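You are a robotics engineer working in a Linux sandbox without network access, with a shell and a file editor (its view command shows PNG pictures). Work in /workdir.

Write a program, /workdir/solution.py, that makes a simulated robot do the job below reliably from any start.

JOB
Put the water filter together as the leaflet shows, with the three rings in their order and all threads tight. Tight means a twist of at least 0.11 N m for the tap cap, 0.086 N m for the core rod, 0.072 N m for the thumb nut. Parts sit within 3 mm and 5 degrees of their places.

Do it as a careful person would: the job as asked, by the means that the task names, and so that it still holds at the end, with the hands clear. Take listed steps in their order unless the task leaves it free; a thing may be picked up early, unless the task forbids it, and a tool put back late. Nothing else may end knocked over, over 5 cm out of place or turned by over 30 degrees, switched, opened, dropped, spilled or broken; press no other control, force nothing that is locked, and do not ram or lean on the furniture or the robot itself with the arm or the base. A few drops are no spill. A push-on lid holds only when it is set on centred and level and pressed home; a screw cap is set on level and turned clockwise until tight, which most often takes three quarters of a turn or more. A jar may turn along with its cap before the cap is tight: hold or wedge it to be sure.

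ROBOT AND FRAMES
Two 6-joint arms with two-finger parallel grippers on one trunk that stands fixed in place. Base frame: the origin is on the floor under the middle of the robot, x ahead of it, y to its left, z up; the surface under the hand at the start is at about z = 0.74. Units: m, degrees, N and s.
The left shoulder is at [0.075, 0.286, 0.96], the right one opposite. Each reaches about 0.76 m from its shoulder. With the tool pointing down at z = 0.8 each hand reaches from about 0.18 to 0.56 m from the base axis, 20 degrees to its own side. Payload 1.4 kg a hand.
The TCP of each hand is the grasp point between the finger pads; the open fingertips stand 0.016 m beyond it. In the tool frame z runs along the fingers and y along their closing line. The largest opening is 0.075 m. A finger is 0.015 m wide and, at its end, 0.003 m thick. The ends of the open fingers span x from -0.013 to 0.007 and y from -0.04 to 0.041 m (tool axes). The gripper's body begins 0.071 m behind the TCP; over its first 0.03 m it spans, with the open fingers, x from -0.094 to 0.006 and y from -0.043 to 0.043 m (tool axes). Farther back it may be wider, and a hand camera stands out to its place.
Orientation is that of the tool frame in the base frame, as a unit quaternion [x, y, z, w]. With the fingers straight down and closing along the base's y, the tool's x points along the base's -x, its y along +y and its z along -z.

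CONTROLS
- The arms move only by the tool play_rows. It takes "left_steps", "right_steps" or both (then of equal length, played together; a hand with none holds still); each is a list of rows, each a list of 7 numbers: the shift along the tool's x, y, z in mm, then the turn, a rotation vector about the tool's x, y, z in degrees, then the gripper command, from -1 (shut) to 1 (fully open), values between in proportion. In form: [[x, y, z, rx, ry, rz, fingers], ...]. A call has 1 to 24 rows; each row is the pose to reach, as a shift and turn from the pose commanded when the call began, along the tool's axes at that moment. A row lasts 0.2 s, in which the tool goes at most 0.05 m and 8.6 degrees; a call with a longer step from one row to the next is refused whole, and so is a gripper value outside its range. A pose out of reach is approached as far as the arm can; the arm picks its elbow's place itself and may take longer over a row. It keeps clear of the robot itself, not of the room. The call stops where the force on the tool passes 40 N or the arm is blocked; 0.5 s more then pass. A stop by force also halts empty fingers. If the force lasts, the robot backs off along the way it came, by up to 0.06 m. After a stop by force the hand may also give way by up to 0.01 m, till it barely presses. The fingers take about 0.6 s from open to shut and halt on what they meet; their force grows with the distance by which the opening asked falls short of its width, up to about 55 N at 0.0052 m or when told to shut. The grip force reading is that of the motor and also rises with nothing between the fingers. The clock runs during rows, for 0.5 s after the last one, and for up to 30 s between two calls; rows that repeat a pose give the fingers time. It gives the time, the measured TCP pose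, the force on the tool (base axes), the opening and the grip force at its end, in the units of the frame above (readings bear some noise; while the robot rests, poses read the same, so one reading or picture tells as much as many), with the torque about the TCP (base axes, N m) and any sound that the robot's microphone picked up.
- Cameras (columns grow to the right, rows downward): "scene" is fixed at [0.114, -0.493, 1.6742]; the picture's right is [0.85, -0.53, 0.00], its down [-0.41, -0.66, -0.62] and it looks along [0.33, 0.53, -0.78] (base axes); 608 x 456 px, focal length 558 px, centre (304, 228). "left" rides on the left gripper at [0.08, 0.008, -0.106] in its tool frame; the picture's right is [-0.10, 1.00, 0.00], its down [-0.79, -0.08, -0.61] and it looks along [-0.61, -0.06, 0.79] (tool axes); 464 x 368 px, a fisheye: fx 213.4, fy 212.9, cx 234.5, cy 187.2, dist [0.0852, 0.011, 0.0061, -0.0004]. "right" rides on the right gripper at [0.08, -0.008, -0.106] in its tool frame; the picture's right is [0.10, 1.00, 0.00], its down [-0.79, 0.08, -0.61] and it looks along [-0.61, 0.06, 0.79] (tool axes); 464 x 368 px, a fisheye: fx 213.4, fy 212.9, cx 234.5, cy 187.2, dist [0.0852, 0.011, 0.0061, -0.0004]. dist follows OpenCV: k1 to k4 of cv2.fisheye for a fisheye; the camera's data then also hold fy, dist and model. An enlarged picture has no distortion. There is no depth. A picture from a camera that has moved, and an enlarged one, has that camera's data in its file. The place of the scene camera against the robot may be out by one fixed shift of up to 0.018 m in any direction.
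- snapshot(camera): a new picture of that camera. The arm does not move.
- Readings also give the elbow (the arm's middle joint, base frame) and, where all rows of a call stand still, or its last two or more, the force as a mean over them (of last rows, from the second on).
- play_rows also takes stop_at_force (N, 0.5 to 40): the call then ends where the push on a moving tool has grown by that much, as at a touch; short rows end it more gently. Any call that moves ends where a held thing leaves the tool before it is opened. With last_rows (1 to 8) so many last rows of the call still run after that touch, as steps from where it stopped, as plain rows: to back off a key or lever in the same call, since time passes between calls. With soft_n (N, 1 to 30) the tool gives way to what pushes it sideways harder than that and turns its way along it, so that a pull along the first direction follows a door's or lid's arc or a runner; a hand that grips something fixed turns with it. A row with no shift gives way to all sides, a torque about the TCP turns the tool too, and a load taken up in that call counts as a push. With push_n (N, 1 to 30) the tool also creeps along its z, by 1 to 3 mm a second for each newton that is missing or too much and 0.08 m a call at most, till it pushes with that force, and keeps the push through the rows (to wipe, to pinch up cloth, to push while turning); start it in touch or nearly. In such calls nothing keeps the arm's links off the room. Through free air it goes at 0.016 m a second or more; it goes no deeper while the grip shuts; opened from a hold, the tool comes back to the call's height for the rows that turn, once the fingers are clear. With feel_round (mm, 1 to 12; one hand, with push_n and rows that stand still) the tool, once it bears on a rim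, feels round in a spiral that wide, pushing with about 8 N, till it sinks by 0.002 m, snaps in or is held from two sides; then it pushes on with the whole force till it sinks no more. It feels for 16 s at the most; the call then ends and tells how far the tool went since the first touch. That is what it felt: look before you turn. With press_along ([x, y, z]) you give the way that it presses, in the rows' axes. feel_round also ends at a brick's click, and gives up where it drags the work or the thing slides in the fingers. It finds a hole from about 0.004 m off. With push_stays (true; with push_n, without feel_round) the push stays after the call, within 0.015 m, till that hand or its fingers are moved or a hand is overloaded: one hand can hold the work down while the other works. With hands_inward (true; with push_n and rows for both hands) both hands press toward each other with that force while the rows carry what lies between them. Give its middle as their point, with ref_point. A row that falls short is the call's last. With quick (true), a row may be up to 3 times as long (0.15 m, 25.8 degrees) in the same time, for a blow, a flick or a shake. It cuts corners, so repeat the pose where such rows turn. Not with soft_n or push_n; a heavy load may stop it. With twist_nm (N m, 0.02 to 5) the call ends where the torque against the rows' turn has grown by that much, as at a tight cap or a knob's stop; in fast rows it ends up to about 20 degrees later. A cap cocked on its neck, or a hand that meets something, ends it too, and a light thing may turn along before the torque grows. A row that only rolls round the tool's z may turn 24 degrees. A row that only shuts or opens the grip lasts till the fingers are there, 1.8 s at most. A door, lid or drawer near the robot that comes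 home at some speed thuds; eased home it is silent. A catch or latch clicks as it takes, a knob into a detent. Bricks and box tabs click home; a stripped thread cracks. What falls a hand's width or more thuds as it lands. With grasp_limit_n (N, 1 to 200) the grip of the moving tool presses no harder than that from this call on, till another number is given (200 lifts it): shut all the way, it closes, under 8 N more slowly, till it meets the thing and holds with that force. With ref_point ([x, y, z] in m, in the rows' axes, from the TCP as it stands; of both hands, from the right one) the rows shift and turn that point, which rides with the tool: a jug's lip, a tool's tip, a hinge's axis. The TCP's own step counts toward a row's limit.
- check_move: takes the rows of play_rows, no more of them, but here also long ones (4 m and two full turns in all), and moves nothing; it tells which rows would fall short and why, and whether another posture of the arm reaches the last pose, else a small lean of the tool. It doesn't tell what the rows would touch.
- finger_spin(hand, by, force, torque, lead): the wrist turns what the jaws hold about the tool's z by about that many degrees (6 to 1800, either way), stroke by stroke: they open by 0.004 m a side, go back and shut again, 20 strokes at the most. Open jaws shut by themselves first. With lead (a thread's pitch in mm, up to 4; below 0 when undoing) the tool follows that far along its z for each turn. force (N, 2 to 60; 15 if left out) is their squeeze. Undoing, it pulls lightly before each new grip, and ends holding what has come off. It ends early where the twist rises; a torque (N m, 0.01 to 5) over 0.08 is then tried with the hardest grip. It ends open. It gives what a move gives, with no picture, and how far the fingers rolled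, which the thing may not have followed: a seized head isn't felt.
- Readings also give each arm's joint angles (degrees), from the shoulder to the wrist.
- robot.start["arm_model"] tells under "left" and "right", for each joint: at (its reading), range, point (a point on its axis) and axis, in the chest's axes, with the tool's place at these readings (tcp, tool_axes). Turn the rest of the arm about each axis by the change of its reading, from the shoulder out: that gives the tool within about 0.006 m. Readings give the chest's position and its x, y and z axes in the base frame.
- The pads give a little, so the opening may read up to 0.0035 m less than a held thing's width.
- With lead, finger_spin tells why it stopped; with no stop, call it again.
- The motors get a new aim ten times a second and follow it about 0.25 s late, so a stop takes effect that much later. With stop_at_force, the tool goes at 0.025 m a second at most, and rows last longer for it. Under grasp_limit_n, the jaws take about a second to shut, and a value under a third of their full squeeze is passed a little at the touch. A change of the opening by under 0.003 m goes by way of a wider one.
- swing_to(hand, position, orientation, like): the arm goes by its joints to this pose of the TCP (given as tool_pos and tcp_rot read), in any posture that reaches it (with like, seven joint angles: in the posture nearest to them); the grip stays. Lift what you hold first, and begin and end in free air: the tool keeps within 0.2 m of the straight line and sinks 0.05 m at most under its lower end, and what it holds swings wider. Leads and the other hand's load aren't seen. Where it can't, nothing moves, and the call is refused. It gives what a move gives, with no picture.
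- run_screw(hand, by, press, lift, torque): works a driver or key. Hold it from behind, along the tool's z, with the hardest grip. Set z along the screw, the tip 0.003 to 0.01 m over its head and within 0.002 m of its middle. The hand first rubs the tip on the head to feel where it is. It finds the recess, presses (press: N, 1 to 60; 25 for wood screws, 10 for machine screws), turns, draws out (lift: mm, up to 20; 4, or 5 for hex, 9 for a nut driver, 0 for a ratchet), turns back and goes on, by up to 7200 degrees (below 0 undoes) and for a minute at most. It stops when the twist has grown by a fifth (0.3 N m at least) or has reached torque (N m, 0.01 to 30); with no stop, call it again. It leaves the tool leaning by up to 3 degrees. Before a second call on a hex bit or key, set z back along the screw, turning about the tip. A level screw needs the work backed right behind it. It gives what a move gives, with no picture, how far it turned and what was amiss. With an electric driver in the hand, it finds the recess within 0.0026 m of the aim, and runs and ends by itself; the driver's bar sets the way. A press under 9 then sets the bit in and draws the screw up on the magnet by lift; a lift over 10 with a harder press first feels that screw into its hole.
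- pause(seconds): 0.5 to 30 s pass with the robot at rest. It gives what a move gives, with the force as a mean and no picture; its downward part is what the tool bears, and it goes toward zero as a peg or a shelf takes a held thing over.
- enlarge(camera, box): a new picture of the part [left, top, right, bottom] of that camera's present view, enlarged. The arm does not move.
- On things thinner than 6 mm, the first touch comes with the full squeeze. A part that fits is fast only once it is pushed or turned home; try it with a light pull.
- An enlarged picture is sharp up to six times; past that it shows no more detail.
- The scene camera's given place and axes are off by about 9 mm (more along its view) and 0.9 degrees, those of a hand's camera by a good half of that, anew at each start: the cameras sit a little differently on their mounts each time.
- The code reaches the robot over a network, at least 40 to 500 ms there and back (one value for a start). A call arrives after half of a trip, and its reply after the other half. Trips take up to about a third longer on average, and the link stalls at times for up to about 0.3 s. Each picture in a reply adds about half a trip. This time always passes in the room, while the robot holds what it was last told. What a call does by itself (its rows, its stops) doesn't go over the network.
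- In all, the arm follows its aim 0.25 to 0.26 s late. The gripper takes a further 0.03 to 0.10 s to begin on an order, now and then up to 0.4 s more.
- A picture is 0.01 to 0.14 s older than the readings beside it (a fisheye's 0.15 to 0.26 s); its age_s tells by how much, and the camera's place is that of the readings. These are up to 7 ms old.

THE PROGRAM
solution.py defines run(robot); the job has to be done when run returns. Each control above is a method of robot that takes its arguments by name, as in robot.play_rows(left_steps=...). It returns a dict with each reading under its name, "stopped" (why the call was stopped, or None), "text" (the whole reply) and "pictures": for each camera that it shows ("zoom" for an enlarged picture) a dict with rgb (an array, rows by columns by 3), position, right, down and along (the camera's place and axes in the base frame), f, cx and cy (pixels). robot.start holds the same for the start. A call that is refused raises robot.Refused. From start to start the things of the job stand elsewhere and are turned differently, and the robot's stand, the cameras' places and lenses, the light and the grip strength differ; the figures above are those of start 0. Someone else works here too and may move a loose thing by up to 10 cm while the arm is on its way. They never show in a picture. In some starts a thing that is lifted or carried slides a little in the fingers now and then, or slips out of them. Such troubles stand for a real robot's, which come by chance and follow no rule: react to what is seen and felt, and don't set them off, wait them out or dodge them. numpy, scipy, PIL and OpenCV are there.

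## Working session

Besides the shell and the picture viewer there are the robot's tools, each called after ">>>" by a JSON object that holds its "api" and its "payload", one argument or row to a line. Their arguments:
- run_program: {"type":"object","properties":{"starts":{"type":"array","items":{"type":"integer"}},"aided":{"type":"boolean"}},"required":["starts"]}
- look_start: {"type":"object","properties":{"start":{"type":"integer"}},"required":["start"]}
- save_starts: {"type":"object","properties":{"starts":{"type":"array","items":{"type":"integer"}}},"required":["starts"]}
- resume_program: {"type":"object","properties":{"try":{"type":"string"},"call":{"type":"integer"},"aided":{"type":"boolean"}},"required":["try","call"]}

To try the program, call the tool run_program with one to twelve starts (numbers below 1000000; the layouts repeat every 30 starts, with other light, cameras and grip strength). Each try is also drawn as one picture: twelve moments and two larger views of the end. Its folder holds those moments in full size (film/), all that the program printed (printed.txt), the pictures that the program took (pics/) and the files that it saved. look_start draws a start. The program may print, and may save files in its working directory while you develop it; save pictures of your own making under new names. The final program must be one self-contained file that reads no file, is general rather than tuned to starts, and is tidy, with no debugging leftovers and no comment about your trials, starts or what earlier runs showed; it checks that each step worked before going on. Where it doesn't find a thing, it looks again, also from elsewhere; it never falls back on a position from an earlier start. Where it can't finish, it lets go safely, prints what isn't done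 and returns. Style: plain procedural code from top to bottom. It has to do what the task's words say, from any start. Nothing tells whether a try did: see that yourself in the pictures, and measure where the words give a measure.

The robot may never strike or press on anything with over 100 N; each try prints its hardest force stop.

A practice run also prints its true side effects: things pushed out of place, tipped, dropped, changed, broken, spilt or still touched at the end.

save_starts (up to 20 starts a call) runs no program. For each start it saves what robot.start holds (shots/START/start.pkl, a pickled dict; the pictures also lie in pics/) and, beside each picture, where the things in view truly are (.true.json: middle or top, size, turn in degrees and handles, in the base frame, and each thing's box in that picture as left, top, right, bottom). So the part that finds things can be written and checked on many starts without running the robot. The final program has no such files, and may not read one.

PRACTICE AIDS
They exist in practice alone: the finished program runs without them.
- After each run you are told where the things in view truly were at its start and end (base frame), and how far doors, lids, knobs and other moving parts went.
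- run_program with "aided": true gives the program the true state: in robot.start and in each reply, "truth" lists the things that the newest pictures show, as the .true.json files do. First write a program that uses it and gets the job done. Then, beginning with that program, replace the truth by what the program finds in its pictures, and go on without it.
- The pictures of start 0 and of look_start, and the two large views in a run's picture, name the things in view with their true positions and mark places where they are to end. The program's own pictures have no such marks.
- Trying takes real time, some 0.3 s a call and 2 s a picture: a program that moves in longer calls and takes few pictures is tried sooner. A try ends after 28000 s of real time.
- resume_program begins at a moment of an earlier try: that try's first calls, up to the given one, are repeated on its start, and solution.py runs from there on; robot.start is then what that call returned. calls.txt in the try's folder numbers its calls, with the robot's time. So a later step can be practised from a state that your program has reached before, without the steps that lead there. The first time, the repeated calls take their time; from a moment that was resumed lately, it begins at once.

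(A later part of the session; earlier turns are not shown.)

>>> {"api": "run_program", "payload": {
  "starts": [0,31,32,34,36,37,41,43],
  "aided": true
}}

```text
start 0: the program ran to its end; ended at 182 s after 140 calls; force stops 0; side effects: none; picture: runs/032_start0/film.png
truly, at the start (base frame, m): lower tank middle [0.445, 0.021, 0.823], turned -97.0 degrees; tap plunger middle [0.31, -0.071, 0.758], turned -123.0 degrees; filter deck middle [0.31, 0.217, 0.755], turned -90.0 degrees; gasket middle [0.353, -0.129, 0.748], turned 158.0 degrees; mineral ring middle [0.267, -0.161, 0.754], turned 4.0 degrees; sand ring middle [0.404, -0.273, 0.754], turned -117.0 degrees; carbon ring middle [0.661, -0.212, 0.75], turned 33.0 degrees; ceramic sleeve middle [0.475, -0.13, 0.776], turned -90.0 degrees; end plate middle [0.329, 0.396, 0.748], turned -132.0 degrees; upper tank middle [0.46, 0.373, 0.803], turned -90.0 degrees; filter lid middle [0.46, 0.217, 0.762], turned -90.0 degrees; tap cap middle [0.322, -0.415, 0.753], turned -78.0 degrees; core rod middle [0.485, -0.283, 0.787], turned 90.0 degrees; thumb nut middle [0.213, 0.011, 0.75], turned -47.0 degrees; green tray middle [0.385, 0.295, 0.746], turned -90.0 degrees; grey tray middle [0.385, -0.205, 0.746], turned -90.0 degrees
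truly, at the end (base frame, m): lower tank middle [0.445, 0.021, 0.823], turned -97.0 degrees; tap plunger middle [0.393, -0.114, 0.75], turned -146.0 degrees; filter deck middle [0.31, 0.217, 0.755], turned -90.0 degrees; gasket middle [0.353, -0.129, 0.748], turned 158.0 degrees; mineral ring middle [0.267, -0.161, 0.754], turned 4.0 degrees; sand ring middle [0.404, -0.276, 0.754], turned -117.0 degrees; carbon ring middle [0.661, -0.212, 0.75], turned 33.0 degrees; ceramic sleeve middle [0.38, -0.228, 0.771], turned 94.0 degrees; end plate middle [0.329, 0.396, 0.748], turned -132.0 degrees; upper tank middle [0.46, 0.373, 0.803], turned -90.0 degrees; filter lid middle [0.46, 0.217, 0.762], turned -90.0 degrees; tap cap middle [0.344, -0.449, 0.753], turned 105.0 degrees; core rod middle [0.491, -0.301, 0.752], turned 121.0 degrees; thumb nut middle [0.274, 0.016, 0.755], turned 159.0 degrees; green tray middle [0.385, 0.295, 0.746], turned -90.0 degrees; grey tray middle [0.385, -0.205, 0.746], turned -90.0 degrees

start 31: the program ran to its end; ended at 214 s after 135 calls; force stops 0; side effects: none; picture: runs/032_start31/film.png
truly, at the start (base frame, m): lower tank middle [0.443, -0.014, 0.823], turned -90.0 degrees; tap plunger middle [0.361, -0.118, 0.758], turned -94.0 degrees; filter deck middle [0.31, 0.167, 0.755], turned -90.0 degrees; gasket middle [0.217, -0.402, 0.744], turned 109.0 degrees; mineral ring middle [0.333, -0.26, 0.754], turned 123.0 degrees; sand ring middle [0.337, -0.192, 0.754], turned -2.0 degrees; carbon ring middle [0.512, -0.455, 0.75], turned -121.0 degrees; ceramic sleeve middle [0.263, -0.016, 0.772], turned 59.0 degrees; end plate middle [0.282, 0.29, 0.748], turned -32.0 degrees; upper tank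 middle [0.472, 0.321, 0.803], turned -82.0 degrees; filter lid middle [0.46, 0.167, 0.762], turned -90.0 degrees; tap cap middle [0.389, -0.455, 0.753], turned 169.0 degrees; core rod middle [0.485, -0.333, 0.787], turned 90.0 degrees; thumb nut middle [0.277, -0.321, 0.754], turned -91.0 degrees; grey tray middle [0.385, -0.255, 0.746], turned -90.0 degrees; green tray middle [0.385, 0.245, 0.746], turned -90.0 degrees
truly, at the end (base frame, m): lower tank middle [0.443, -0.014, 0.824], turned -90.0 degrees; tap plunger middle [0.396, -0.109, 0.746], turned 92.0 degrees; filter deck middle [0.31, 0.167, 0.755], turned -90.0 degrees; gasket middle [0.217, -0.402, 0.744], turned 109.0 degrees; mineral ring middle [0.333, -0.26, 0.754], turned 123.0 degrees; sand ring middle [0.337, -0.192, 0.754], turned -2.0 degrees; carbon ring middle [0.512, -0.455, 0.75], turned -121.0 degrees; ceramic sleeve middle [0.091, 0.16, 0.073], turned 149.0 degrees; end plate middle [0.282, 0.29, 0.748], turned -32.0 degrees; upper tank middle [0.472, 0.321, 0.803], turned -82.0 degrees; filter lid middle [0.46, 0.167, 0.762], turned -90.0 degrees; tap cap middle [0.5, -0.417, 0.756], turned -16.0 degrees; core rod middle [0.409, -0.339, 0.752], turned 91.0 degrees; thumb nut middle [0.334, -0.308, 0.759], turned 0.0 degrees; grey tray middle [0.385, -0.255, 0.746], turned -90.0 degrees; green tray middle [0.385, 0.245, 0.746], turned -90.0 degrees

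start 32: the program ran to its end; ended at 216 s after 143 calls; force stops 0; side effects: none; picture: runs/032_start32/film.png
truly, at the start (base frame, m): lower tank middle [0.484, 0.064, 0.823], turned -92.0 degrees; tap plunger middle [0.351, 0.14, 0.758], turned -87.0 degrees; filter deck middle [0.43, 0.27, 0.755], turned -93.0 degrees; gasket middle [0.529, -0.241, 0.748], turned -170.0 degrees; mineral ring middle [0.361, -0.06, 0.754], turned 93.0 degrees; sand ring middle [0.448, -0.151, 0.754], turned 140.0 degrees; carbon ring middle [0.605, -0.366, 0.75], turned 79.0 degrees; ceramic sleeve middle [0.598, -0.061, 0.776], turned -14.0 degrees; end plate middle [0.399, 0.444, 0.748], turned 68.0 degrees; upper tank middle [0.544, 0.422, 0.803], turned 86.0 degrees; filter lid middle [0.58, 0.262, 0.762], turned -93.0 degrees; tap cap middle [0.673, -0.336, 0.753], turned -101.0 degrees; core rod middle [0.585, -0.233, 0.787], turned 90.0 degrees; thumb nut middle [0.337, 0.041, 0.75], turned -126.0 degrees; green tray middle [0.509, 0.344, 0.746], turned -93.0 degrees
truly, at the end (base frame, m): lower tank middle [0.484, 0.064, 0.823], turned -92.0 degrees; tap plunger middle [0.467, 0.149, 0.746], turned 146.0 degrees; filter deck middle [0.43, 0.27, 0.755], turned -93.0 degrees; gasket middle [0.529, -0.241, 0.748], turned -170.0 degrees; mineral ring middle [0.361, -0.06, 0.754], turned 93.0 degrees; sand ring middle [0.448, -0.15, 0.754], turned 140.0 degrees; carbon ring middle [0.605, -0.366, 0.75], turned 79.0 degrees; ceramic sleeve middle [0.529, -0.083, 0.772], turned -180.0 degrees; end plate middle [0.399, 0.444, 0.748], turned 68.0 degrees; upper tank middle [0.544, 0.422, 0.803], turned 86.0 degrees; filter lid middle [0.58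, 0.262, 0.762], turned -93.0 degrees; tap cap middle [0.596, -0.318, 0.753], turned 110.0 degrees; core rod middle [0.454, -0.181, 0.752], turned -60.0 degrees; thumb nut middle [0.333, 0.021, 0.75], turned 150.0 degrees; green tray middle [0.509, 0.344, 0.746], turned -93.0 degrees; grey tray middle [0.485, -0.155, 0.746], turned -90.0 degrees

start 34: the program ran to its end; ended at 177 s after 103 calls; force stops 1, the hardest at 51 N; side effects: none; picture: runs/032_start34/film.png
truly, at the start (base frame, m): lower tank middle [0.427, -0.028, 0.823], turned -95.0 degrees; tap plunger middle [0.211, -0.174, 0.758], turned 86.0 degrees; filter deck middle [0.31, 0.167, 0.755], turned -90.0 degrees; gasket middle [0.412, -0.348, 0.748], turned 69.0 degrees; mineral ring middle [0.341, -0.455, 0.75], turned 163.0 degrees; sand ring middle [0.435, -0.175, 0.754], turned -164.0 degrees; carbon ring middle [0.335, -0.17, 0.754], turned 28.0 degrees; ceramic sleeve middle [0.504, -0.27, 0.776], turned -171.0 degrees; end plate middle [0.341, 0.288, 0.748], turned 173.0 degrees; upper tank middle [0.46, 0.323, 0.803], turned -90.0 degrees; filter lid middle [0.46, 0.167, 0.762], turned -90.0 degrees; tap cap middle [0.233, -0.085, 0.753], turned -102.0 degrees; core rod middle [0.485, -0.333, 0.787], turned 90.0 degrees; thumb nut middle [0.53, -0.438, 0.75], turned -153.0 degrees; green tray middle [0.385, 0.245, 0.746], turned -90.0 degrees; grey tray middle [0.385, -0.255, 0.746], turned -90.0 degrees
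truly, at the end (base frame, m): lower tank middle [0.427, -0.028, 0.823], turned -95.0 degrees; tap plunger middle [0.272, -0.177, 0.75], turned -169.0 degrees; filter deck middle [0.31, 0.167, 0.755], turned -90.0 degrees; gasket middle [0.412, -0.348, 0.748], turned 69.0 degrees; mineral ring middle [0.341, -0.455, 0.75], turned 163.0 degrees; sand ring middle [0.435, -0.175, 0.754], turned -164.0 degrees; carbon ring middle [0.335, -0.17, 0.754], turned 28.0 degrees; ceramic sleeve middle [0.409, -0.274, 0.772], turned 89.0 degrees; end plate middle [0.341, 0.288, 0.748], turned 173.0 degrees; upper tank middle [0.46, 0.323, 0.803], turned -90.0 degrees; filter lid middle [0.46, 0.167, 0.762], turned -90.0 degrees; tap cap middle [0.276, -0.078, 0.753], turned -86.0 degrees; core rod middle [0.412, -0.337, 0.761], turned 108.0 degrees; thumb nut middle [0.489, -0.471, 0.75], turned -57.0 degrees; yellow baby t-shirt middle [0.673, -0.479, 0.763], its own corners (two of the hem, then the upper outer ends) [[0.729, -0.528, 0.775], [0.577, -0.53, 0.742], [0.659, -0.384, 0.741], [0.748, -0.511, 0.767]], the middle of its top edge [0.74, -0.525, 0.742], 25% lying open; grey tray middle [0.385, -0.255, 0.746], turned -90.0 degrees

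start 36: the program ran to its end; ended at 195 s after 145 calls; force stops 0; side effects: none; picture: runs/032_start36/film.png
truly, at the start (base frame, m): lower tank middle [0.513, -0.031, 0.823], turned -93.0 degrees; tap plunger middle [0.274, -0.2, 0.758], turned 164.0 degrees; filter deck middle [0.342, 0.162, 0.755], turned -90.0 degrees; gasket middle [0.686, -0.251, 0.744], turned 161.0 degrees; mineral ring middle [0.555, -0.157, 0.754], turned 61.0 degrees; sand ring middle [0.318, -0.317, 0.754], turned -119.0 degrees; carbon ring middle [0.319, -0.064, 0.75], turned -38.0 degrees; ceramic sleeve middle [0.427, -0.164, 0.776], turned 145.0 degrees; end plate middle [0.293, 0.331, 0.748], turned -172.0 degrees; upper tank middle [0.491, 0.319, 0.803], turned -90.0 degrees; filter lid middle [0.492, 0.163, 0.762], turned -90.0 degrees; tap cap middle [0.436, -0.488, 0.753], turned 98.0 degrees; core rod middle [0.535, -0.333, 0.787], turned 90.0 degrees; thumb nut middle [0.449, -0.335, 0.754], turned 0.0 degrees; green tray middle [0.417, 0.24, 0.746], turned -90.0 degrees; grey tray middle [0.435, -0.255, 0.746], turned -90.0 degrees
truly, at the end (base frame, m): lower tank middle [0.513, -0.031, 0.823], turned -93.0 degrees; tap plunger middle [0.333, -0.2, 0.75], turned 43.0 degrees; filter deck middle [0.342, 0.162, 0.755], turned -90.0 degrees; gasket middle [0.686, -0.251, 0.744], turned 161.0 degrees; mineral ring middle [0.555, -0.157, 0.754], turned 61.0 degrees; sand ring middle [0.318, -0.317, 0.754], turned -119.0 degrees; carbon ring middle [0.319, -0.064, 0.75], turned -38.0 degrees; ceramic sleeve middle [0.38, -0.18, 0.771], turned 1.0 degrees; end plate middle [0.293, 0.331, 0.748], turned -172.0 degrees; upper tank middle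 [0.491, 0.319, 0.803], turned -90.0 degrees; filter lid middle [0.492, 0.163, 0.762], turned -90.0 degrees; tap cap middle [0.39, -0.441, 0.753], turned 132.0 degrees; core rod middle [0.384, -0.314, 0.752], turned -73.0 degrees; thumb nut middle [0.386, -0.34, 0.754], turned 117.0 degrees; grey tray middle [0.435, -0.255, 0.746], turned -90.0 degrees; green tray middle [0.417, 0.24, 0.746], turned -90.0 degrees

start 37: the program ran to its end; ended at 123 s after 77 calls; force stops 1, the hardest at 40 N; side effects: filter knob is still touched; picture: runs/032_start37/film.png
truly, at the start (base frame, m): lower tank middle [0.533, -0.028, 0.823], turned -98.0 degrees; tap plunger middle [0.399, -0.208, 0.762], turned -76.0 degrees; filter deck middle [0.41, 0.167, 0.755], turned -90.0 degrees; gasket middle [0.383, -0.307, 0.748], turned -111.0 degrees; mineral ring middle [0.473, -0.255, 0.754], turned -90.0 degrees; sand ring middle [0.355, -0.453, 0.75], turned 76.0 degrees; carbon ring middle [0.7, -0.299, 0.75], turned 80.0 degrees; ceramic sleeve middle [0.366, -0.038, 0.772], turned 120.0 degrees; end plate middle [0.426, 0.315, 0.748], turned -157.0 degrees; upper tank middle [0.572, 0.318, 0.803], turned -177.0 degrees; filter lid middle [0.56, 0.167, 0.762], turned -90.0 degrees; tap cap middle [0.562, -0.16, 0.757], turned -6.0 degrees; core rod middle [0.585, -0.333, 0.787], turned 90.0 degrees; thumb nut middle [0.482, -0.359, 0.754], turned -153.0 degrees; green tray middle [0.485, 0.245, 0.746], turned -90.0 degrees; grey tray middle [0.485, -0.255, 0.746], turned -90.0 degrees
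truly, at the end (base frame, m): lower tank middle [0.532, -0.028, 0.823], turned -99.0 degrees; tap plunger middle [0.402, -0.204, 0.75], turned -139.0 degrees; filter deck middle [0.41, 0.167, 0.755], turned -90.0 degrees; gasket middle [0.394, -0.303, 0.748], turned -111.0 degrees; mineral ring middle [0.484, -0.251, 0.754], turned -90.0 degrees; sand ring middle [0.355, -0.453, 0.75], turned 76.0 degrees; carbon ring middle [0.7, -0.299, 0.75], turned 80.0 degrees; ceramic sleeve middle [0.382, 0.044, 0.772], turned 120.0 degrees; end plate middle [0.426, 0.315, 0.748], turned -157.0 degrees; upper tank middle [0.572, 0.318, 0.803], turned -177.0 degrees; filter lid middle [0.56, 0.167, 0.762], turned -90.0 degrees; tap cap middle [0.563, -0.196, 0.837], turned 106.0 degrees; core rod middle [0.523, -0.332, 0.761], turned 131.0 degrees; thumb nut middle [0.491, -0.356, 0.754], turned -153.0 degrees; grey tray middle [0.496, -0.251, 0.746], turned -90.0 degrees; leaflet middle [0.809, 0.068, 0.873], turned -78.0 degrees

start 41: the program ran to its end; ended at 213 s after 136 calls; force stops 0; side effects: none; picture: runs/032_start41/film.png
truly, at the start (base frame, m): lower tank middle [0.417, 0.029, 0.823], turned -89.0 degrees; tap plunger middle [0.316, -0.43, 0.758], turned -121.0 degrees; filter deck middle [0.306, 0.288, 0.755], turned 72.0 degrees; gasket middle [0.241, -0.031, 0.744], turned -92.0 degrees; mineral ring middle [0.426, -0.163, 0.754], turned 21.0 degrees; sand ring middle [0.385, -0.245, 0.754], turned 13.0 degrees; carbon ring middle [0.328, -0.114, 0.754], turned 24.0 degrees; ceramic sleeve middle [0.592, -0.293, 0.772], turned -137.0 degrees; end plate middle [0.248, 0.054, 0.744], turned 129.0 degrees; upper tank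 middle [0.46, 0.373, 0.803], turned -90.0 degrees; filter lid middle [0.46, 0.217, 0.762], turned -90.0 degrees; tap cap middle [0.415, -0.397, 0.753], turned -66.0 degrees; core rod middle [0.485, -0.283, 0.787], turned 90.0 degrees; thumb nut middle [0.492, -0.142, 0.754], turned -88.0 degrees; green tray middle [0.385, 0.295, 0.746], turned -90.0 degrees; grey tray middle [0.385, -0.205, 0.746], turned -90.0 degrees
truly, at the end (base frame, m): lower tank middle [0.417, 0.029, 0.823], turned -89.0 degrees; tap plunger middle [0.468, -0.391, 0.746], turned 132.0 degrees; filter deck middle [0.306, 0.288, 0.755], turned 72.0 degrees; gasket middle [0.241, -0.031, 0.744], turned -92.0 degrees; mineral ring middle [0.426, -0.163, 0.754], turned 21.0 degrees; sand ring middle [0.385, -0.245, 0.754], turned 13.0 degrees; carbon ring middle [0.328, -0.114, 0.754], turned 25.0 degrees; ceramic sleeve middle [0.444, -0.283, 0.772], turned 179.0 degrees; end plate middle [0.248, 0.054, 0.744], turned 129.0 degrees; upper tank middle [0.46, 0.373, 0.803], turned -90.0 degrees; filter lid middle [0.46, 0.217, 0.762], turned -90.0 degrees; tap cap middle [0.325, -0.44, 0.753], turned 94.0 degrees; core rod middle [0.407, -0.288, 0.754], turned -11.0 degrees; thumb nut middle [0.364, -0.108, 0.759], turned -160.0 degrees; green tray middle [0.385, 0.295, 0.746], turned -90.0 degrees; grey tray middle [0.385, -0.205, 0.746], turned -90.0 degrees

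start 43: the program ran to its end; ended at 179 s after 137 calls; force stops 0; side effects: none; picture: runs/032_start43/film.png
truly, at the start (base frame, m): lower tank middle [0.383, -0.022, 0.823], turned 92.0 degrees; tap plunger middle [0.534, -0.278, 0.762], turned 109.0 degrees; filter deck middle [0.372, 0.164, 0.755], turned -89.0 degrees; gasket middle [0.413, -0.437, 0.744], turned 66.0 degrees; mineral ring middle [0.331, -0.233, 0.754], turned -11.0 degrees; sand ring middle [0.633, -0.434, 0.75], turned -158.0 degrees; carbon ring middle [0.553, -0.082, 0.75], turned -70.0 degrees; ceramic sleeve middle [0.415, -0.188, 0.776], turned -179.0 degrees; end plate middle [0.327, 0.286, 0.748], turned -49.0 degrees; upper tank middle [0.52, 0.322, 0.803], turned -89.0 degrees; filter lid middle [0.522, 0.166, 0.762], turned -89.0 degrees; tap cap middle [0.537, -0.45, 0.753], turned -36.0 degrees; core rod middle [0.535, -0.333, 0.787], turned 90.0 degrees; thumb nut middle [0.477, -0.272, 0.754], turned -160.0 degrees; grey tray middle [0.435, -0.255, 0.746], turned -90.0 degrees; green tray middle [0.446, 0.243, 0.746], turned -89.0 degrees
truly, at the end (base frame, m): lower tank middle [0.383, -0.022, 0.823], turned 92.0 degrees; tap plunger middle [0.438, -0.315, 0.75], turned 92.0 degrees; filter deck middle [0.372, 0.164, 0.755], turned -89.0 degrees; gasket middle [0.413, -0.437, 0.744], turned 66.0 degrees; mineral ring middle [0.33, -0.234, 0.754], turned -11.0 degrees; sand ring middle [0.633, -0.434, 0.75], turned -158.0 degrees; carbon ring middle [0.553, -0.082, 0.75], turned -70.0 degrees; ceramic sleeve middle [0.364, -0.194, 0.781], turned -157.0 degrees; end plate middle [0.327, 0.286, 0.748], turned -49.0 degrees; upper tank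 middle [0.52, 0.322, 0.803], turned -89.0 degrees; filter lid middle [0.522, 0.166, 0.762], turned -89.0 degrees; tap cap middle [0.492, -0.417, 0.753], turned -74.0 degrees; core rod middle [0.461, -0.336, 0.752], turned 90.0 degrees; thumb nut middle [0.418, -0.278, 0.759], turned -180.0 degrees; grey tray middle [0.435, -0.255, 0.746], turned -90.0 degrees; green tray middle [0.446, 0.243, 0.746], turned -89.0 degrees
```

```bash
cd /workdir && wc -l prog/* && ls exp tools
```

```text
   87 prog/10_head.py
  161 prog/20_geometry.py
  235 prog/30_vision.py
  279 prog/40_find.py
  309 prog/50_motion.py
   66 prog/60_survey.py
  341 prog/70_handle.py
  390 prog/80_fit.py
   80 prog/85_run.py
   43 prog/90_dev.py
 1991 total
exp:
body1.py
creep1.py
drop.py
full.py
full1.py
full2.py
jam1.py
jam2.py
mech1.py
screw1.py
screw2.py
screw3.py
screw4.py
survey.py

tools:
bias.py
build.py
bundle.py
cal0.py
cal1.py
cal2.py
cal3.py
cal4.py
cal5.py
cal6.py
cal7.py
cal8.py
col.py
colours.py
dev.py
final.py
fing.py
k2.py
kin.py
lay.py
leaf.py
lib0.py
lib1.py
margins.py
mock.py
mont.py
moved.py
pecks.py
rand.sh
rand_sum.sh
refine.py
seg.sh
show.py
slides.py
slips.py
stats.py
stiff.py
strokes.py
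sub.py
t_assign.py
t_cap.py
t_drift.py
t_hand.py
t_hand2.py
t_head.py
t_head2.py
t_lost.py
t_map.py
t_map2.py
t_map3.py
t_margin.py
t_plan.py
t_sec.py
t_see.py
t_see2.py
t_stage.py
t_tap.py
t_up.py
t_up2.py
t_way.py
t_way2.py
t_zone.py
tail.sh
tanks.py
tight.py
```

```bash
cd /workdir && ls -d runs/032_* && for r in runs/032_*; do echo == $r; tail -n 8 $r/out.txt | cut -c1-260; done; cat exp/drop.py
```

```text
runs/032_start0
runs/032_start31
runs/032_start32
runs/032_start34
runs/032_start36
runs/032_start37
runs/032_start41
runs/032_start43
== runs/032_start0
[94 136]   grip nut 1.71 left 49 pitch, yaw, side, ahead -5 -20 1 -0.55
[97 141]   sight nut [ 2.4 -2.   0.6] [-0.7 -0.6] 0.72 0.98
[99 143]      creep [-4.   4.5 19.5] [ 2.1 -3.7  1. ] [ 0.9 -0.4 -0.6]
[100 144]      creep [ 0.9 -0.4 18.4] [-0.2 -0.1  1.1]
[101 146]   shut nut 29.1 27.5 T [252.1  38.2   0. ] rel 50 tilt 0 tank [468  18] -97/0
[108 157] DROP nut [277.3   4.7 811.3] [0.274, 0.016, 0.755] 90
[132 177]      still moving [ 0.7 -0.4 -0.2]
[140 182] real 374.6 cpu 47.2
== runs/032_start31
[92 160]   sight nut [0.7 0.7 1.1] [-1.1 -0.3] 0.64 0.92
[93 162]      creep [-1.5 -0.7 16.5] [ 0.5 -0.1  0.2]
[94 163]      creep [ 0.5 -0.1 19.2] [-0.9  1.1 -0.3]
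[95 165]   shut nut 29.2 25.4 T [190. 308.   4.] rel 359 tilt 0 tank [466 -14] -90/0
[102 179] DROP nut [ 326.9 -325.2  815.6] [0.334, -0.308, 0.759] 90
[113 191]      still moving [ 0.9  0.1 -0.1]
[127 206]      still moving [-0.4  0.7  0. ]
[135 213] real 440.38 cpu 48.24
== runs/032_start32
[100 167]      creep [ 1.9 -0.1 21.2] [-0.1  1.8 -0.6]
[101 168]      creep [-0.1  1.8 18.4] [-0.5 -0.5  0.3]
[102 170]   shut nut 29.1 24.8 T [170.1  29.2   0. ] rel 327 tilt 0 tank [507  63] -92/0
[109 184] DROP nut [383.7  43.9 813.1] [0.333, 0.021, 0.75] 180
[117 192]      still moving [0.2 0.8 0.2]
[131 207]      still moving [-0.1 -0.8  0.3]
[135 209]      still moving [-0.8 -0.4  0.1]
[143 216] real 416.87 cpu 47.15
== runs/032_start34
  File "solution.py", line 958, in travel
    follow(hand, [*aims, goal], gap)
    ~~~~~~^^^^^^^^^^^^^^^^^^^^^^^^^^
  File "solution.py", line 881, in follow
    raise RuntimeError("the " + hand + " hand was stopped on its way")
RuntimeError: the right hand was stopped on its way

[103 177] real 356.8 cpu 46.19
== runs/032_start36
[102 150]      creep [ 2.7 -1.5 21.2] [0.  0.3 0.2]
[103 151]      creep [ 0.   0.3 19.2] [ 0.2  0.4 -0.2]
[104 153]   shut nut 28.9 24.7 T [ 71.1 305.9   4. ] rel 93 tilt 0 tank [536 -32] -93/0
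[111 165] DROP nut [ 385.2 -339.2  812.5] [0.386, -0.34, 0.754] 0
[119 173]      still moving [0.6 0.8 0.2]
[133 186]      still moving [-0.3 -0.6  0.5]
[137 189]      still moving [-1.6 -0.3 -0.6]
[145 195] real 405.94 cpu 46.16
== runs/032_start37
  File "solution.py", line 958, in travel
    follow(hand, [*aims, goal], gap)
    ~~~~~~^^^^^^^^^^^^^^^^^^^^^^^^^^
  File "solution.py", line 881, in follow
    raise RuntimeError("the " + hand + " hand was stopped on its way")
RuntimeError: the right hand was stopped on its way

[77 123] real 282.13 cpu 47.78
== runs/032_start41
[92 157]   grip nut 2.35 right 49 pitch, yaw, side, ahead 21 20 1 0.0
[94 160]   sight nut [-1.8 -0.3  1. ] [ 0.5 -0.4] 0.64 0.93
[95 162]      creep [-1.2 -2.1 19.9] [-1.1 -0.8  0.1]
[96 163]      creep [-1.1 -0.8 19.1] [ 0.4 -1.1  0.5]
[97 165]   shut nut 28.8 24.7 T [-49.  173.3   4. ] rel 1 tilt 0 tank [440  29] -89/0
[104 180] DROP nut [ 453.8 -144.5  809.4] [0.364, -0.108, 0.759] 90
[128 205]      still moving [0.7 0.5 0.1]
[136 212] real 431.27 cpu 47.12
== runs/032_start43
[94 138]      creep [ 2.  -4.  21.2] [-1.4  1.   0.2]
[95 139]      creep [-1.4  1.  19.2] [-0.6  0.5 -0.3]
[96 140]   shut nut 28.9 25.3 T [ 108.2 -253.1    4. ] rel 108 tilt 0 tank [360 -23] 92/0
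[103 153] DROP nut [ 419.3 -269.4  814.6] [0.418, -0.278, 0.759] 90
[105 155]      still moving [ 0.8 -0.6 -0. ]
[112 160]      still moving [-1.1  0.1  0. ]
[126 172]      still moving [ 1.  -0.1 -0.2]
[137 179] real 370.07 cpu 47.84
def drop(name,k):
    v,hand,*how=choose_grip(name,lambda h,_,g:np.zeros((len(g),1)))
    take(name,hand,*how);lift_clear(hand)
    T=tool_at(hand);at=place(T@shift(TIP));to=at+np.r_[np.clip(380-at[0],-60,60),0,45]
    tip=(-50 if pitch_of(T)>20 else 45)*(1.4 if name in('cap','nut') else 1)
    goal=shift(to-at)@T@shift(TIP)@about(Y,-tip)@shift(-TIP)
    G=shift(to)@about(Z,YAWS)@shift(-to)@goal
    m=merit(hand,G,5,PART[name]['width']+12,others(name))+np.random.default_rng(int(at[0]*10)).random(36)
    travel(hand,G[m.argmax()]);play(hand,[arms[hand]['aim']]*2,WIDE_OPEN);let_go(hand);things[name]['state']='lost'
    return hand
def experiment(robot):
    set_up(robot);persist(survey);recover()
    for k,name in enumerate(('plunger','rod','sleeve','cap','nut')):
        try:hand=drop(name,k);rest(hand);look(hand);log('DROP',name,place(things[name]['pose']),DEV['truth'][name]['centre'],DEV['truth'][name]['tilt'])
        except RuntimeError as e:
            log('FAIL',name,e)
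            for h in HANDS:empty(h)
    for hand in HANDS:
        rest(other_hand(hand));keep('round '+hand,look_round(hand))
```

```bash
cd /workdir && cat prog/10_head.py prog/20_geometry.py
```

```text
"""Put the water filter together.

Lengths are in mm and angles in degrees; a pose is a 4 x 4 matrix. Every part is round, so it is found by laying
the edges of its half section over the hand cameras' pictures. The same sightings calibrate the two arms.
"""
import cv2
import numpy as np
from scipy.spatial.transform import Rotation

X, Y, Z = np.eye(3)
HANDS = ("left", "right")
TABLE = 740.0

# Half sections as (radius, height) above the part's underside.
RING = [(8.7, 0.65), (21.85, 0.65), (22.15, 18.9), (21, 20.1), (9.6, 20.1), (8.7, 18.9), (8.7, 0.65)]
SECTION = {
    "tank": [(0, 0), (72, 0), (70, 35), (66, 39), (8, 39), (8, 129), (4, 129), (4, 165.4), (3, 167), (0, 167)],
    "tank wall": [(65, 39), (65, 135), (62.5, 135)],
    "tap": [(0, 22), (4.8, 22), (10.5, 39), (10.5, 70), (7.5, 70), (6.5, 68.5), (6.5, 45), (0, 45)],
    "plunger": [(0, 0), (3.7, 0), (5.96, 3), (6, 34.65), (5.15, 35.85), (0, 35.85)],
    "cap": [(0, 0), (16.15, 0), (16.15, 25.2), (0, 27)],
    "deck": [(4.5, 0), (60, 0), (61, 5.9), (69.5, 5.9), (69.5, 17.9), (67.2, 17.9), (65.9, 9.8), (14.2, 9.8),
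             (14.2, 20.4), (13, 21.9), (4.4, 21.9), (4.5, 0)],
    "gasket": [(14.75, 0), (28, 0), (28.05, 9.1), (14.6, 9.1), (14.75, 0)],
    "rod": [(0, 0), (8.06, 0), (8.1, 62.7), (6.5, 63), (3.85, 63), (3.7, 84), (3, 86), (0, 86)],
    "red ring": RING, "yellow ring": RING,
    "black ring": [(8.7, 0.2), (22, 0.2), (22.35, 18.4), (21.2, 19.6), (9.7, 19.6), (8.7, 18.4), (8.7, 0.2)],
    "sleeve": [(22.8, 1.5), (28.4, 0), (28.25, 65.5), (23.95, 65.5), (23, 64), (22.8, 1.5)],
    "plate": [(5.4, 0), (28.1, 0), (28.15, 9.15), (5.55, 9.15), (5.4, 0)],
    "nut": [(0, 0), (15.2, 0), (14.95, 18.35), (0, 20)],
    "upper tank": [(62, 0), (64.5, 0), (65, 12), (62, 12), (62, 0)],
    "upper wall": [(65, 12), (65, 118), (62.6, 118)],
    "lid": [(0, 0), (60, 0), (61, 6), (67, 6), (67, 10), (11, 15), (13, 35), (11, 37), (0, 37)],
}
CLEAR = ("tank wall", "upper wall")
# Parts that are spotted by their upright sides, as darker or lighter than what lies beside them.
SLIM = {"plunger": -1, "rod": 1}
# Parts that can come to lie on their sides, those of them whose two ends are alike, and the least lean of such a part.
EITHER_WAY = ("red ring", "yellow ring", "black ring", "sleeve")
TIPPY = ("plunger", "cap", "rod", "nut") + EITHER_WAY
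LYING = 45
TAP = np.array([107.7, 0, 0])
ON_TAP = ("plunger", "cap")
PIECES = {"tank": [("tank wall", 0 * X), ("tap", TAP)], "upper tank": [("upper wall", 0 * X)]}

# In the leaflet's order. rims: circles (radius, height) by which the part is spotted; tips: height of the
# fingertips on it; width: what they close on; seat: height of its underside in the finished filter; meets: the
# heights of its underside at which it has to find its way over or into something; force: of the grip, in N;
# wall: its radius, where the fingers take the part by its wall.
PART = {
    "tank": dict(colour="blue", rims=[(70, 35), (65, 135)], tips=110, width=17, seat=0, meets=[], force=40),
    "plunger": dict(colour="black", rims=[(6, 5), (6, 18), (6, 32)], tips=27, width=12, seat=46, meets=[70]),
    "cap": dict(colour="blue", rims=[(16, 1), (16, 25)], tips=15, width=32, seat=62, meets=[82, 70], force=30),
    "deck": dict(colour="blue", rims=[(69.5, 18)], tips=13.5, width=28, seat=129, meets=[167]),
    "gasket": dict(colour="orange", rims=[(28, 9)], tips=3, width=56, seat=139, meets=[167, 151]),
    "rod": dict(colour="white", rims=[(8, 42), (8, 58), (3.5, 85)], tips=44, width=16, seat=151, meets=[167], force=45),
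    "red ring": dict(colour="red", rims=[(22, 19)], tips=6, width=44, seat=151, meets=[237, 214]),
    "yellow ring": dict(colour="yellow", rims=[(22, 19)], tips=6, width=44, seat=171, meets=[237, 214]),
    "black ring": dict(colour="black", rims=[(22, 19)], tips=6, width=44, seat=191, meets=[237, 214]),
    "sleeve": dict(colour="white", rims=[(28, 65)], tips=46, width=56, seat=148, meets=[237, 211]),
    "plate": dict(colour="blue", rims=[(28, 9)], tips=3, width=56, seat=213, meets=[237]),
    "nut": dict(colour="white", rims=[(15, 18)], tips=7, width=30, seat=222, meets=[237], force=28),
    "upper tank": dict(colour=None, rims=[(64, 12), (64, 118)], tips=100, width=3.5, seat=139, meets=[245, 147],
                       force=45, wall=63.8),
    "lid": dict(colour="blue", rims=[(67, 10)], tips=20, width=26, seat=250, meets=[257]),
}

# The threads: the twist that is tight (N m), the pitch, and the turn from the first touch to the stop.
THREAD = {"cap": (0.11, 2.0, 1080), "rod": (0.086, 1.25, 2160), "nut": (0.072, 1.25, 2160)}
# What the joints' friction alone adds to the reading of a twist.
IDLE_TWIST = 0.1

# Ranges of hue, saturation and value; a second set tells how the colour looks when overexposed.
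COLOUR = {
    "blue": [[(203, 232), (0.33, 1), (0.1, 1)]],
    "red": [[(-5, 12), (0.42, 1), (0.2, 1)]],
    "orange": [[(11, 21), (0.55, 1), (0.25, 1)], [(16, 29), (0.28, 1), (0.93, 1)]],
    "yellow": [[(39, 58), (0.48, 1), (0.25, 1)], [(51, 82), (0.16, 1), (0.93, 1)]],
    "black": [[(0, 360), (0, 0.4), (0, 0.47)]],
    "white": [[(0, 360), (0, 0.2), (0.45, 1)]],
    "wood": [[(20, 42), (0.24, 0.56), (0.2, 1)], [(30, 52), (0.2, 0.5), (0.93, 1)]],
    None: [[(0, 360), (0, 1), (0, 1)]],
}

# Where the right hand looks at the table from: x, y, height, yaw and pitch. It rests at the last one.
VIEWPOINTS = [(330, -120, 270, 50, 5), (480, -170, 270, 0, 25), (330, -230, 250, -30, 0),
              (510, -420, 240, 25, 22), (270, -420, 270, 30, 5)]

# Joint limits, the lag that friction leaves in each joint, and the play between each motor and its link.
LOWEST = np.array([-140, -85, 30, -87, -87, -117])
HIGHEST = np.array([140, 117, 172, 87, 87, 117])
LAG = np.array([0.28, 0.55, 0.5, 0.35, 0.33, 0.3])
PLAY = np.array([0.15, 0.05, 0.04, 0.05, 0.08, 0.07])
# Stiffness of the joints, from N m a radian to N mm a square degree.
STIFFNESS = np.array([80, 80, 80, 40, 10, 10]) * 1000 * np.radians(1) ** 2
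# The soft wrist gives under the hand's weight, much as if the tool were set back by this.
SAG = -6.5 * Z
# The upper front edge (x, z) of the platform that the arms stand on, and the radius and top of an arm's post.
PLATFORM = np.array([162, 855])
POST = np.array([76, 45])

# The middle of the fingers' ends, and a finger's outline from its front root round the tip to its back (tool frame).
TIP = np.array([1.0, 0, 16])
FINGER = np.array([[13, 22, -60], [9, 6.3, -16.7], [6.9, 1.7, 13.6], [4.7, 0, 16], [-8.5, 0, 14.8], [-45, 0.9, -33]])
WIDE_OPEN = 75.0

# The stretch of table within the arms' reach, as its two corners.
FIELD = np.array([[150, -720], [800, 720]])
# How high above a tray's floor the fingertips are clear of its rim.
RIM = 12

# The sides from which a part may be taken, and how far the fingers may lean outward.
YAWS = np.arange(-180, 180, 10)
PITCHES = np.array([-25, -15, -5, 5, 13, 21, 28, 35, 41, 46])
TANK_WEIGHT = 5.5

# What is known while the job runs.
job, arms, things = {}, {}, {}


# ---------------------------------------------------------------- geometry

def unit(v):
    return v / (np.linalg.norm(v, axis=-1, keepdims=True) + 1e-12)


def pose(R=np.eye(3), p=0 * X):
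    T = np.zeros(np.broadcast_shapes(np.shape(R)[:-2], np.shape(p)[:-1]) + (4, 4))
    T[..., :3, :3], T[..., :3, 3], T[..., 3, 3] = R, p, 1
    return T


def shift(p):
    return pose(p=p)


def turn(v):
    """The turn by a rotation vector, or by each of many."""
    R = Rotation.from_rotvec(np.radians(np.reshape(v, (-1, 3)))).as_matrix()
    return pose(R.reshape(np.shape(v) + (3,)))


def about(axis, angle):
    return turn(np.multiply.outer(angle, axis))


def turn_of(T):
    v = Rotation.from_matrix(T[..., :3, :3].reshape(-1, 3, 3)).as_rotvec()
    return np.degrees(v).reshape(T.shape[:-2] + (3,))


def place(T):
    return T[..., :3, 3].copy()


def inverse(T):
    return np.linalg.inv(T)


def apply(T, points):
    return points @ T[:3, :3].T + T[:3, 3]


def heading(v):
    return np.degrees(np.arctan2(v[..., 1], v[..., 0]))


def lean(T):
    return np.degrees(np.arccos(np.clip(T[2, 2], -1, 1)))


def pitch_of(T):
    """How far a tool's fingers lean away from its camera."""
    return np.degrees(np.arcsin(-T[2, 0]))


def on_table(T):
    return shift([*place(T)[:2], TABLE]) @ about(Z, heading(T[:3, 0]))


def at_rest(T):
    """The pose with a slight lean left out; a part that lies on its side has its y axis level."""
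    if lean(T) < LYING:
        return shift(place(T)) @ about(Z, heading(T[:3, 0]))
    return shift(place(T)) @ about(Z, heading(T[:3, 2])) @ about(Y, lean(T))


def stands(T):
    """Whether a part at this pose stands on the table or on a tray."""
    return T[2, 3] < TABLE + 15 and lean(T) < LYING


def swung(start, end):
    """The least turn that makes the axis of one pose parallel to that of another."""
    return about(unit(np.cross(start[:3, 2], end[:3, 2])), lean(inverse(start) @ end))


def links(q):
    """Poses of the elbow, the wrist and the tool in the arm's own frame."""
    q = np.moveaxis(q, -1, 0)
    elbow = about(Z, q[0]) @ shift(20 * X) @ about(Y, q[1]) @ shift(264 * Z)
    wrist = elbow @ about(Y, q[2] - 90) @ shift([245, 0, 60])
    hand = wrist @ about(Y, q[3]) @ shift(74 * X) @ about(Z, q[4]) @ about(X, q[5])
    return elbow, wrist, hand @ shift([166.3, 0, -44]) @ about(Y, 90)


def solve_arm(T, straightest=0):
    """Joint angles for a tool pose in the arm's own frame; out of reach the elbow is at its straightest angle."""
    w = place(T @ shift([-44, 0, -166.3]))
    swing = heading(w)
    T = about(Z, -swing) @ T @ about(Y, -90)
    pitch = np.arctan2(-T[..., 2, 0], T[..., 0, 0])
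    side = np.degrees(np.arcsin(np.clip(T[..., 1, 0], -1, 1)))
    rest = about(Z, -side) @ about(Y, -np.degrees(pitch)) @ T
    out, up = np.hypot(w[..., 0], w[..., 1]) - 20 - 74 * np.cos(pitch), w[..., 2] + 74 * np.sin(pitch)
    upper, fore = 264, np.hypot(245, 60)
    bend = np.arccos(np.clip((out ** 2 + up ** 2 - upper ** 2 - fore ** 2) / (2 * upper * fore), -1, 1))
    bend = np.maximum(bend, np.radians(straightest) - np.arctan2(60, 245))
    shoulder = np.degrees(np.arctan2(out, up) - np.arctan2(fore * np.sin(bend), upper + fore * np.cos(bend)))
    elbow = np.degrees(bend + np.arctan2(60, 245))
    roll = np.degrees(np.arctan2(rest[..., 2, 1], rest[..., 1, 1]))
    return np.stack([swing, shoulder, elbow, np.degrees(pitch) - shoulder - elbow + 90, side, roll], -1)


def joint_room(q):
    return np.minimum(q - LOWEST, HIGHEST - q).min(-1)


def arm_base(hand, error):
    """An arm's error is the shift and turn of its base, six joint offsets and the turn of its camera."""
    return arms[hand]["base"] @ shift(error[..., :3]) @ turn(error[..., 3:6])


def tool_at(hand, q=None, error=None):
    """Where the tool truly is at these joint angles (by default the present ones)."""
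    q = arms[hand]["links"] if q is None else q
    error = arms[hand]["error"] if error is None else error
    return arm_base(hand, error) @ links(q + error[..., 6:12])[2] @ shift(SAG)


def camera_at(hand, q=None, error=None):
    error = arms[hand]["error"] if error is None else error
    return tool_at(hand, q, error) @ shift(TIP) @ turn(error[..., 12:]) @ shift(-TIP) @ arms[hand]["mount"]


def joints_for(hand, T):
    error = arms[hand]["error"]
    return solve_arm(inverse(arm_base(hand, error)) @ T @ shift(-SAG), LOWEST[2] + error[8]) - error[6:12]
```

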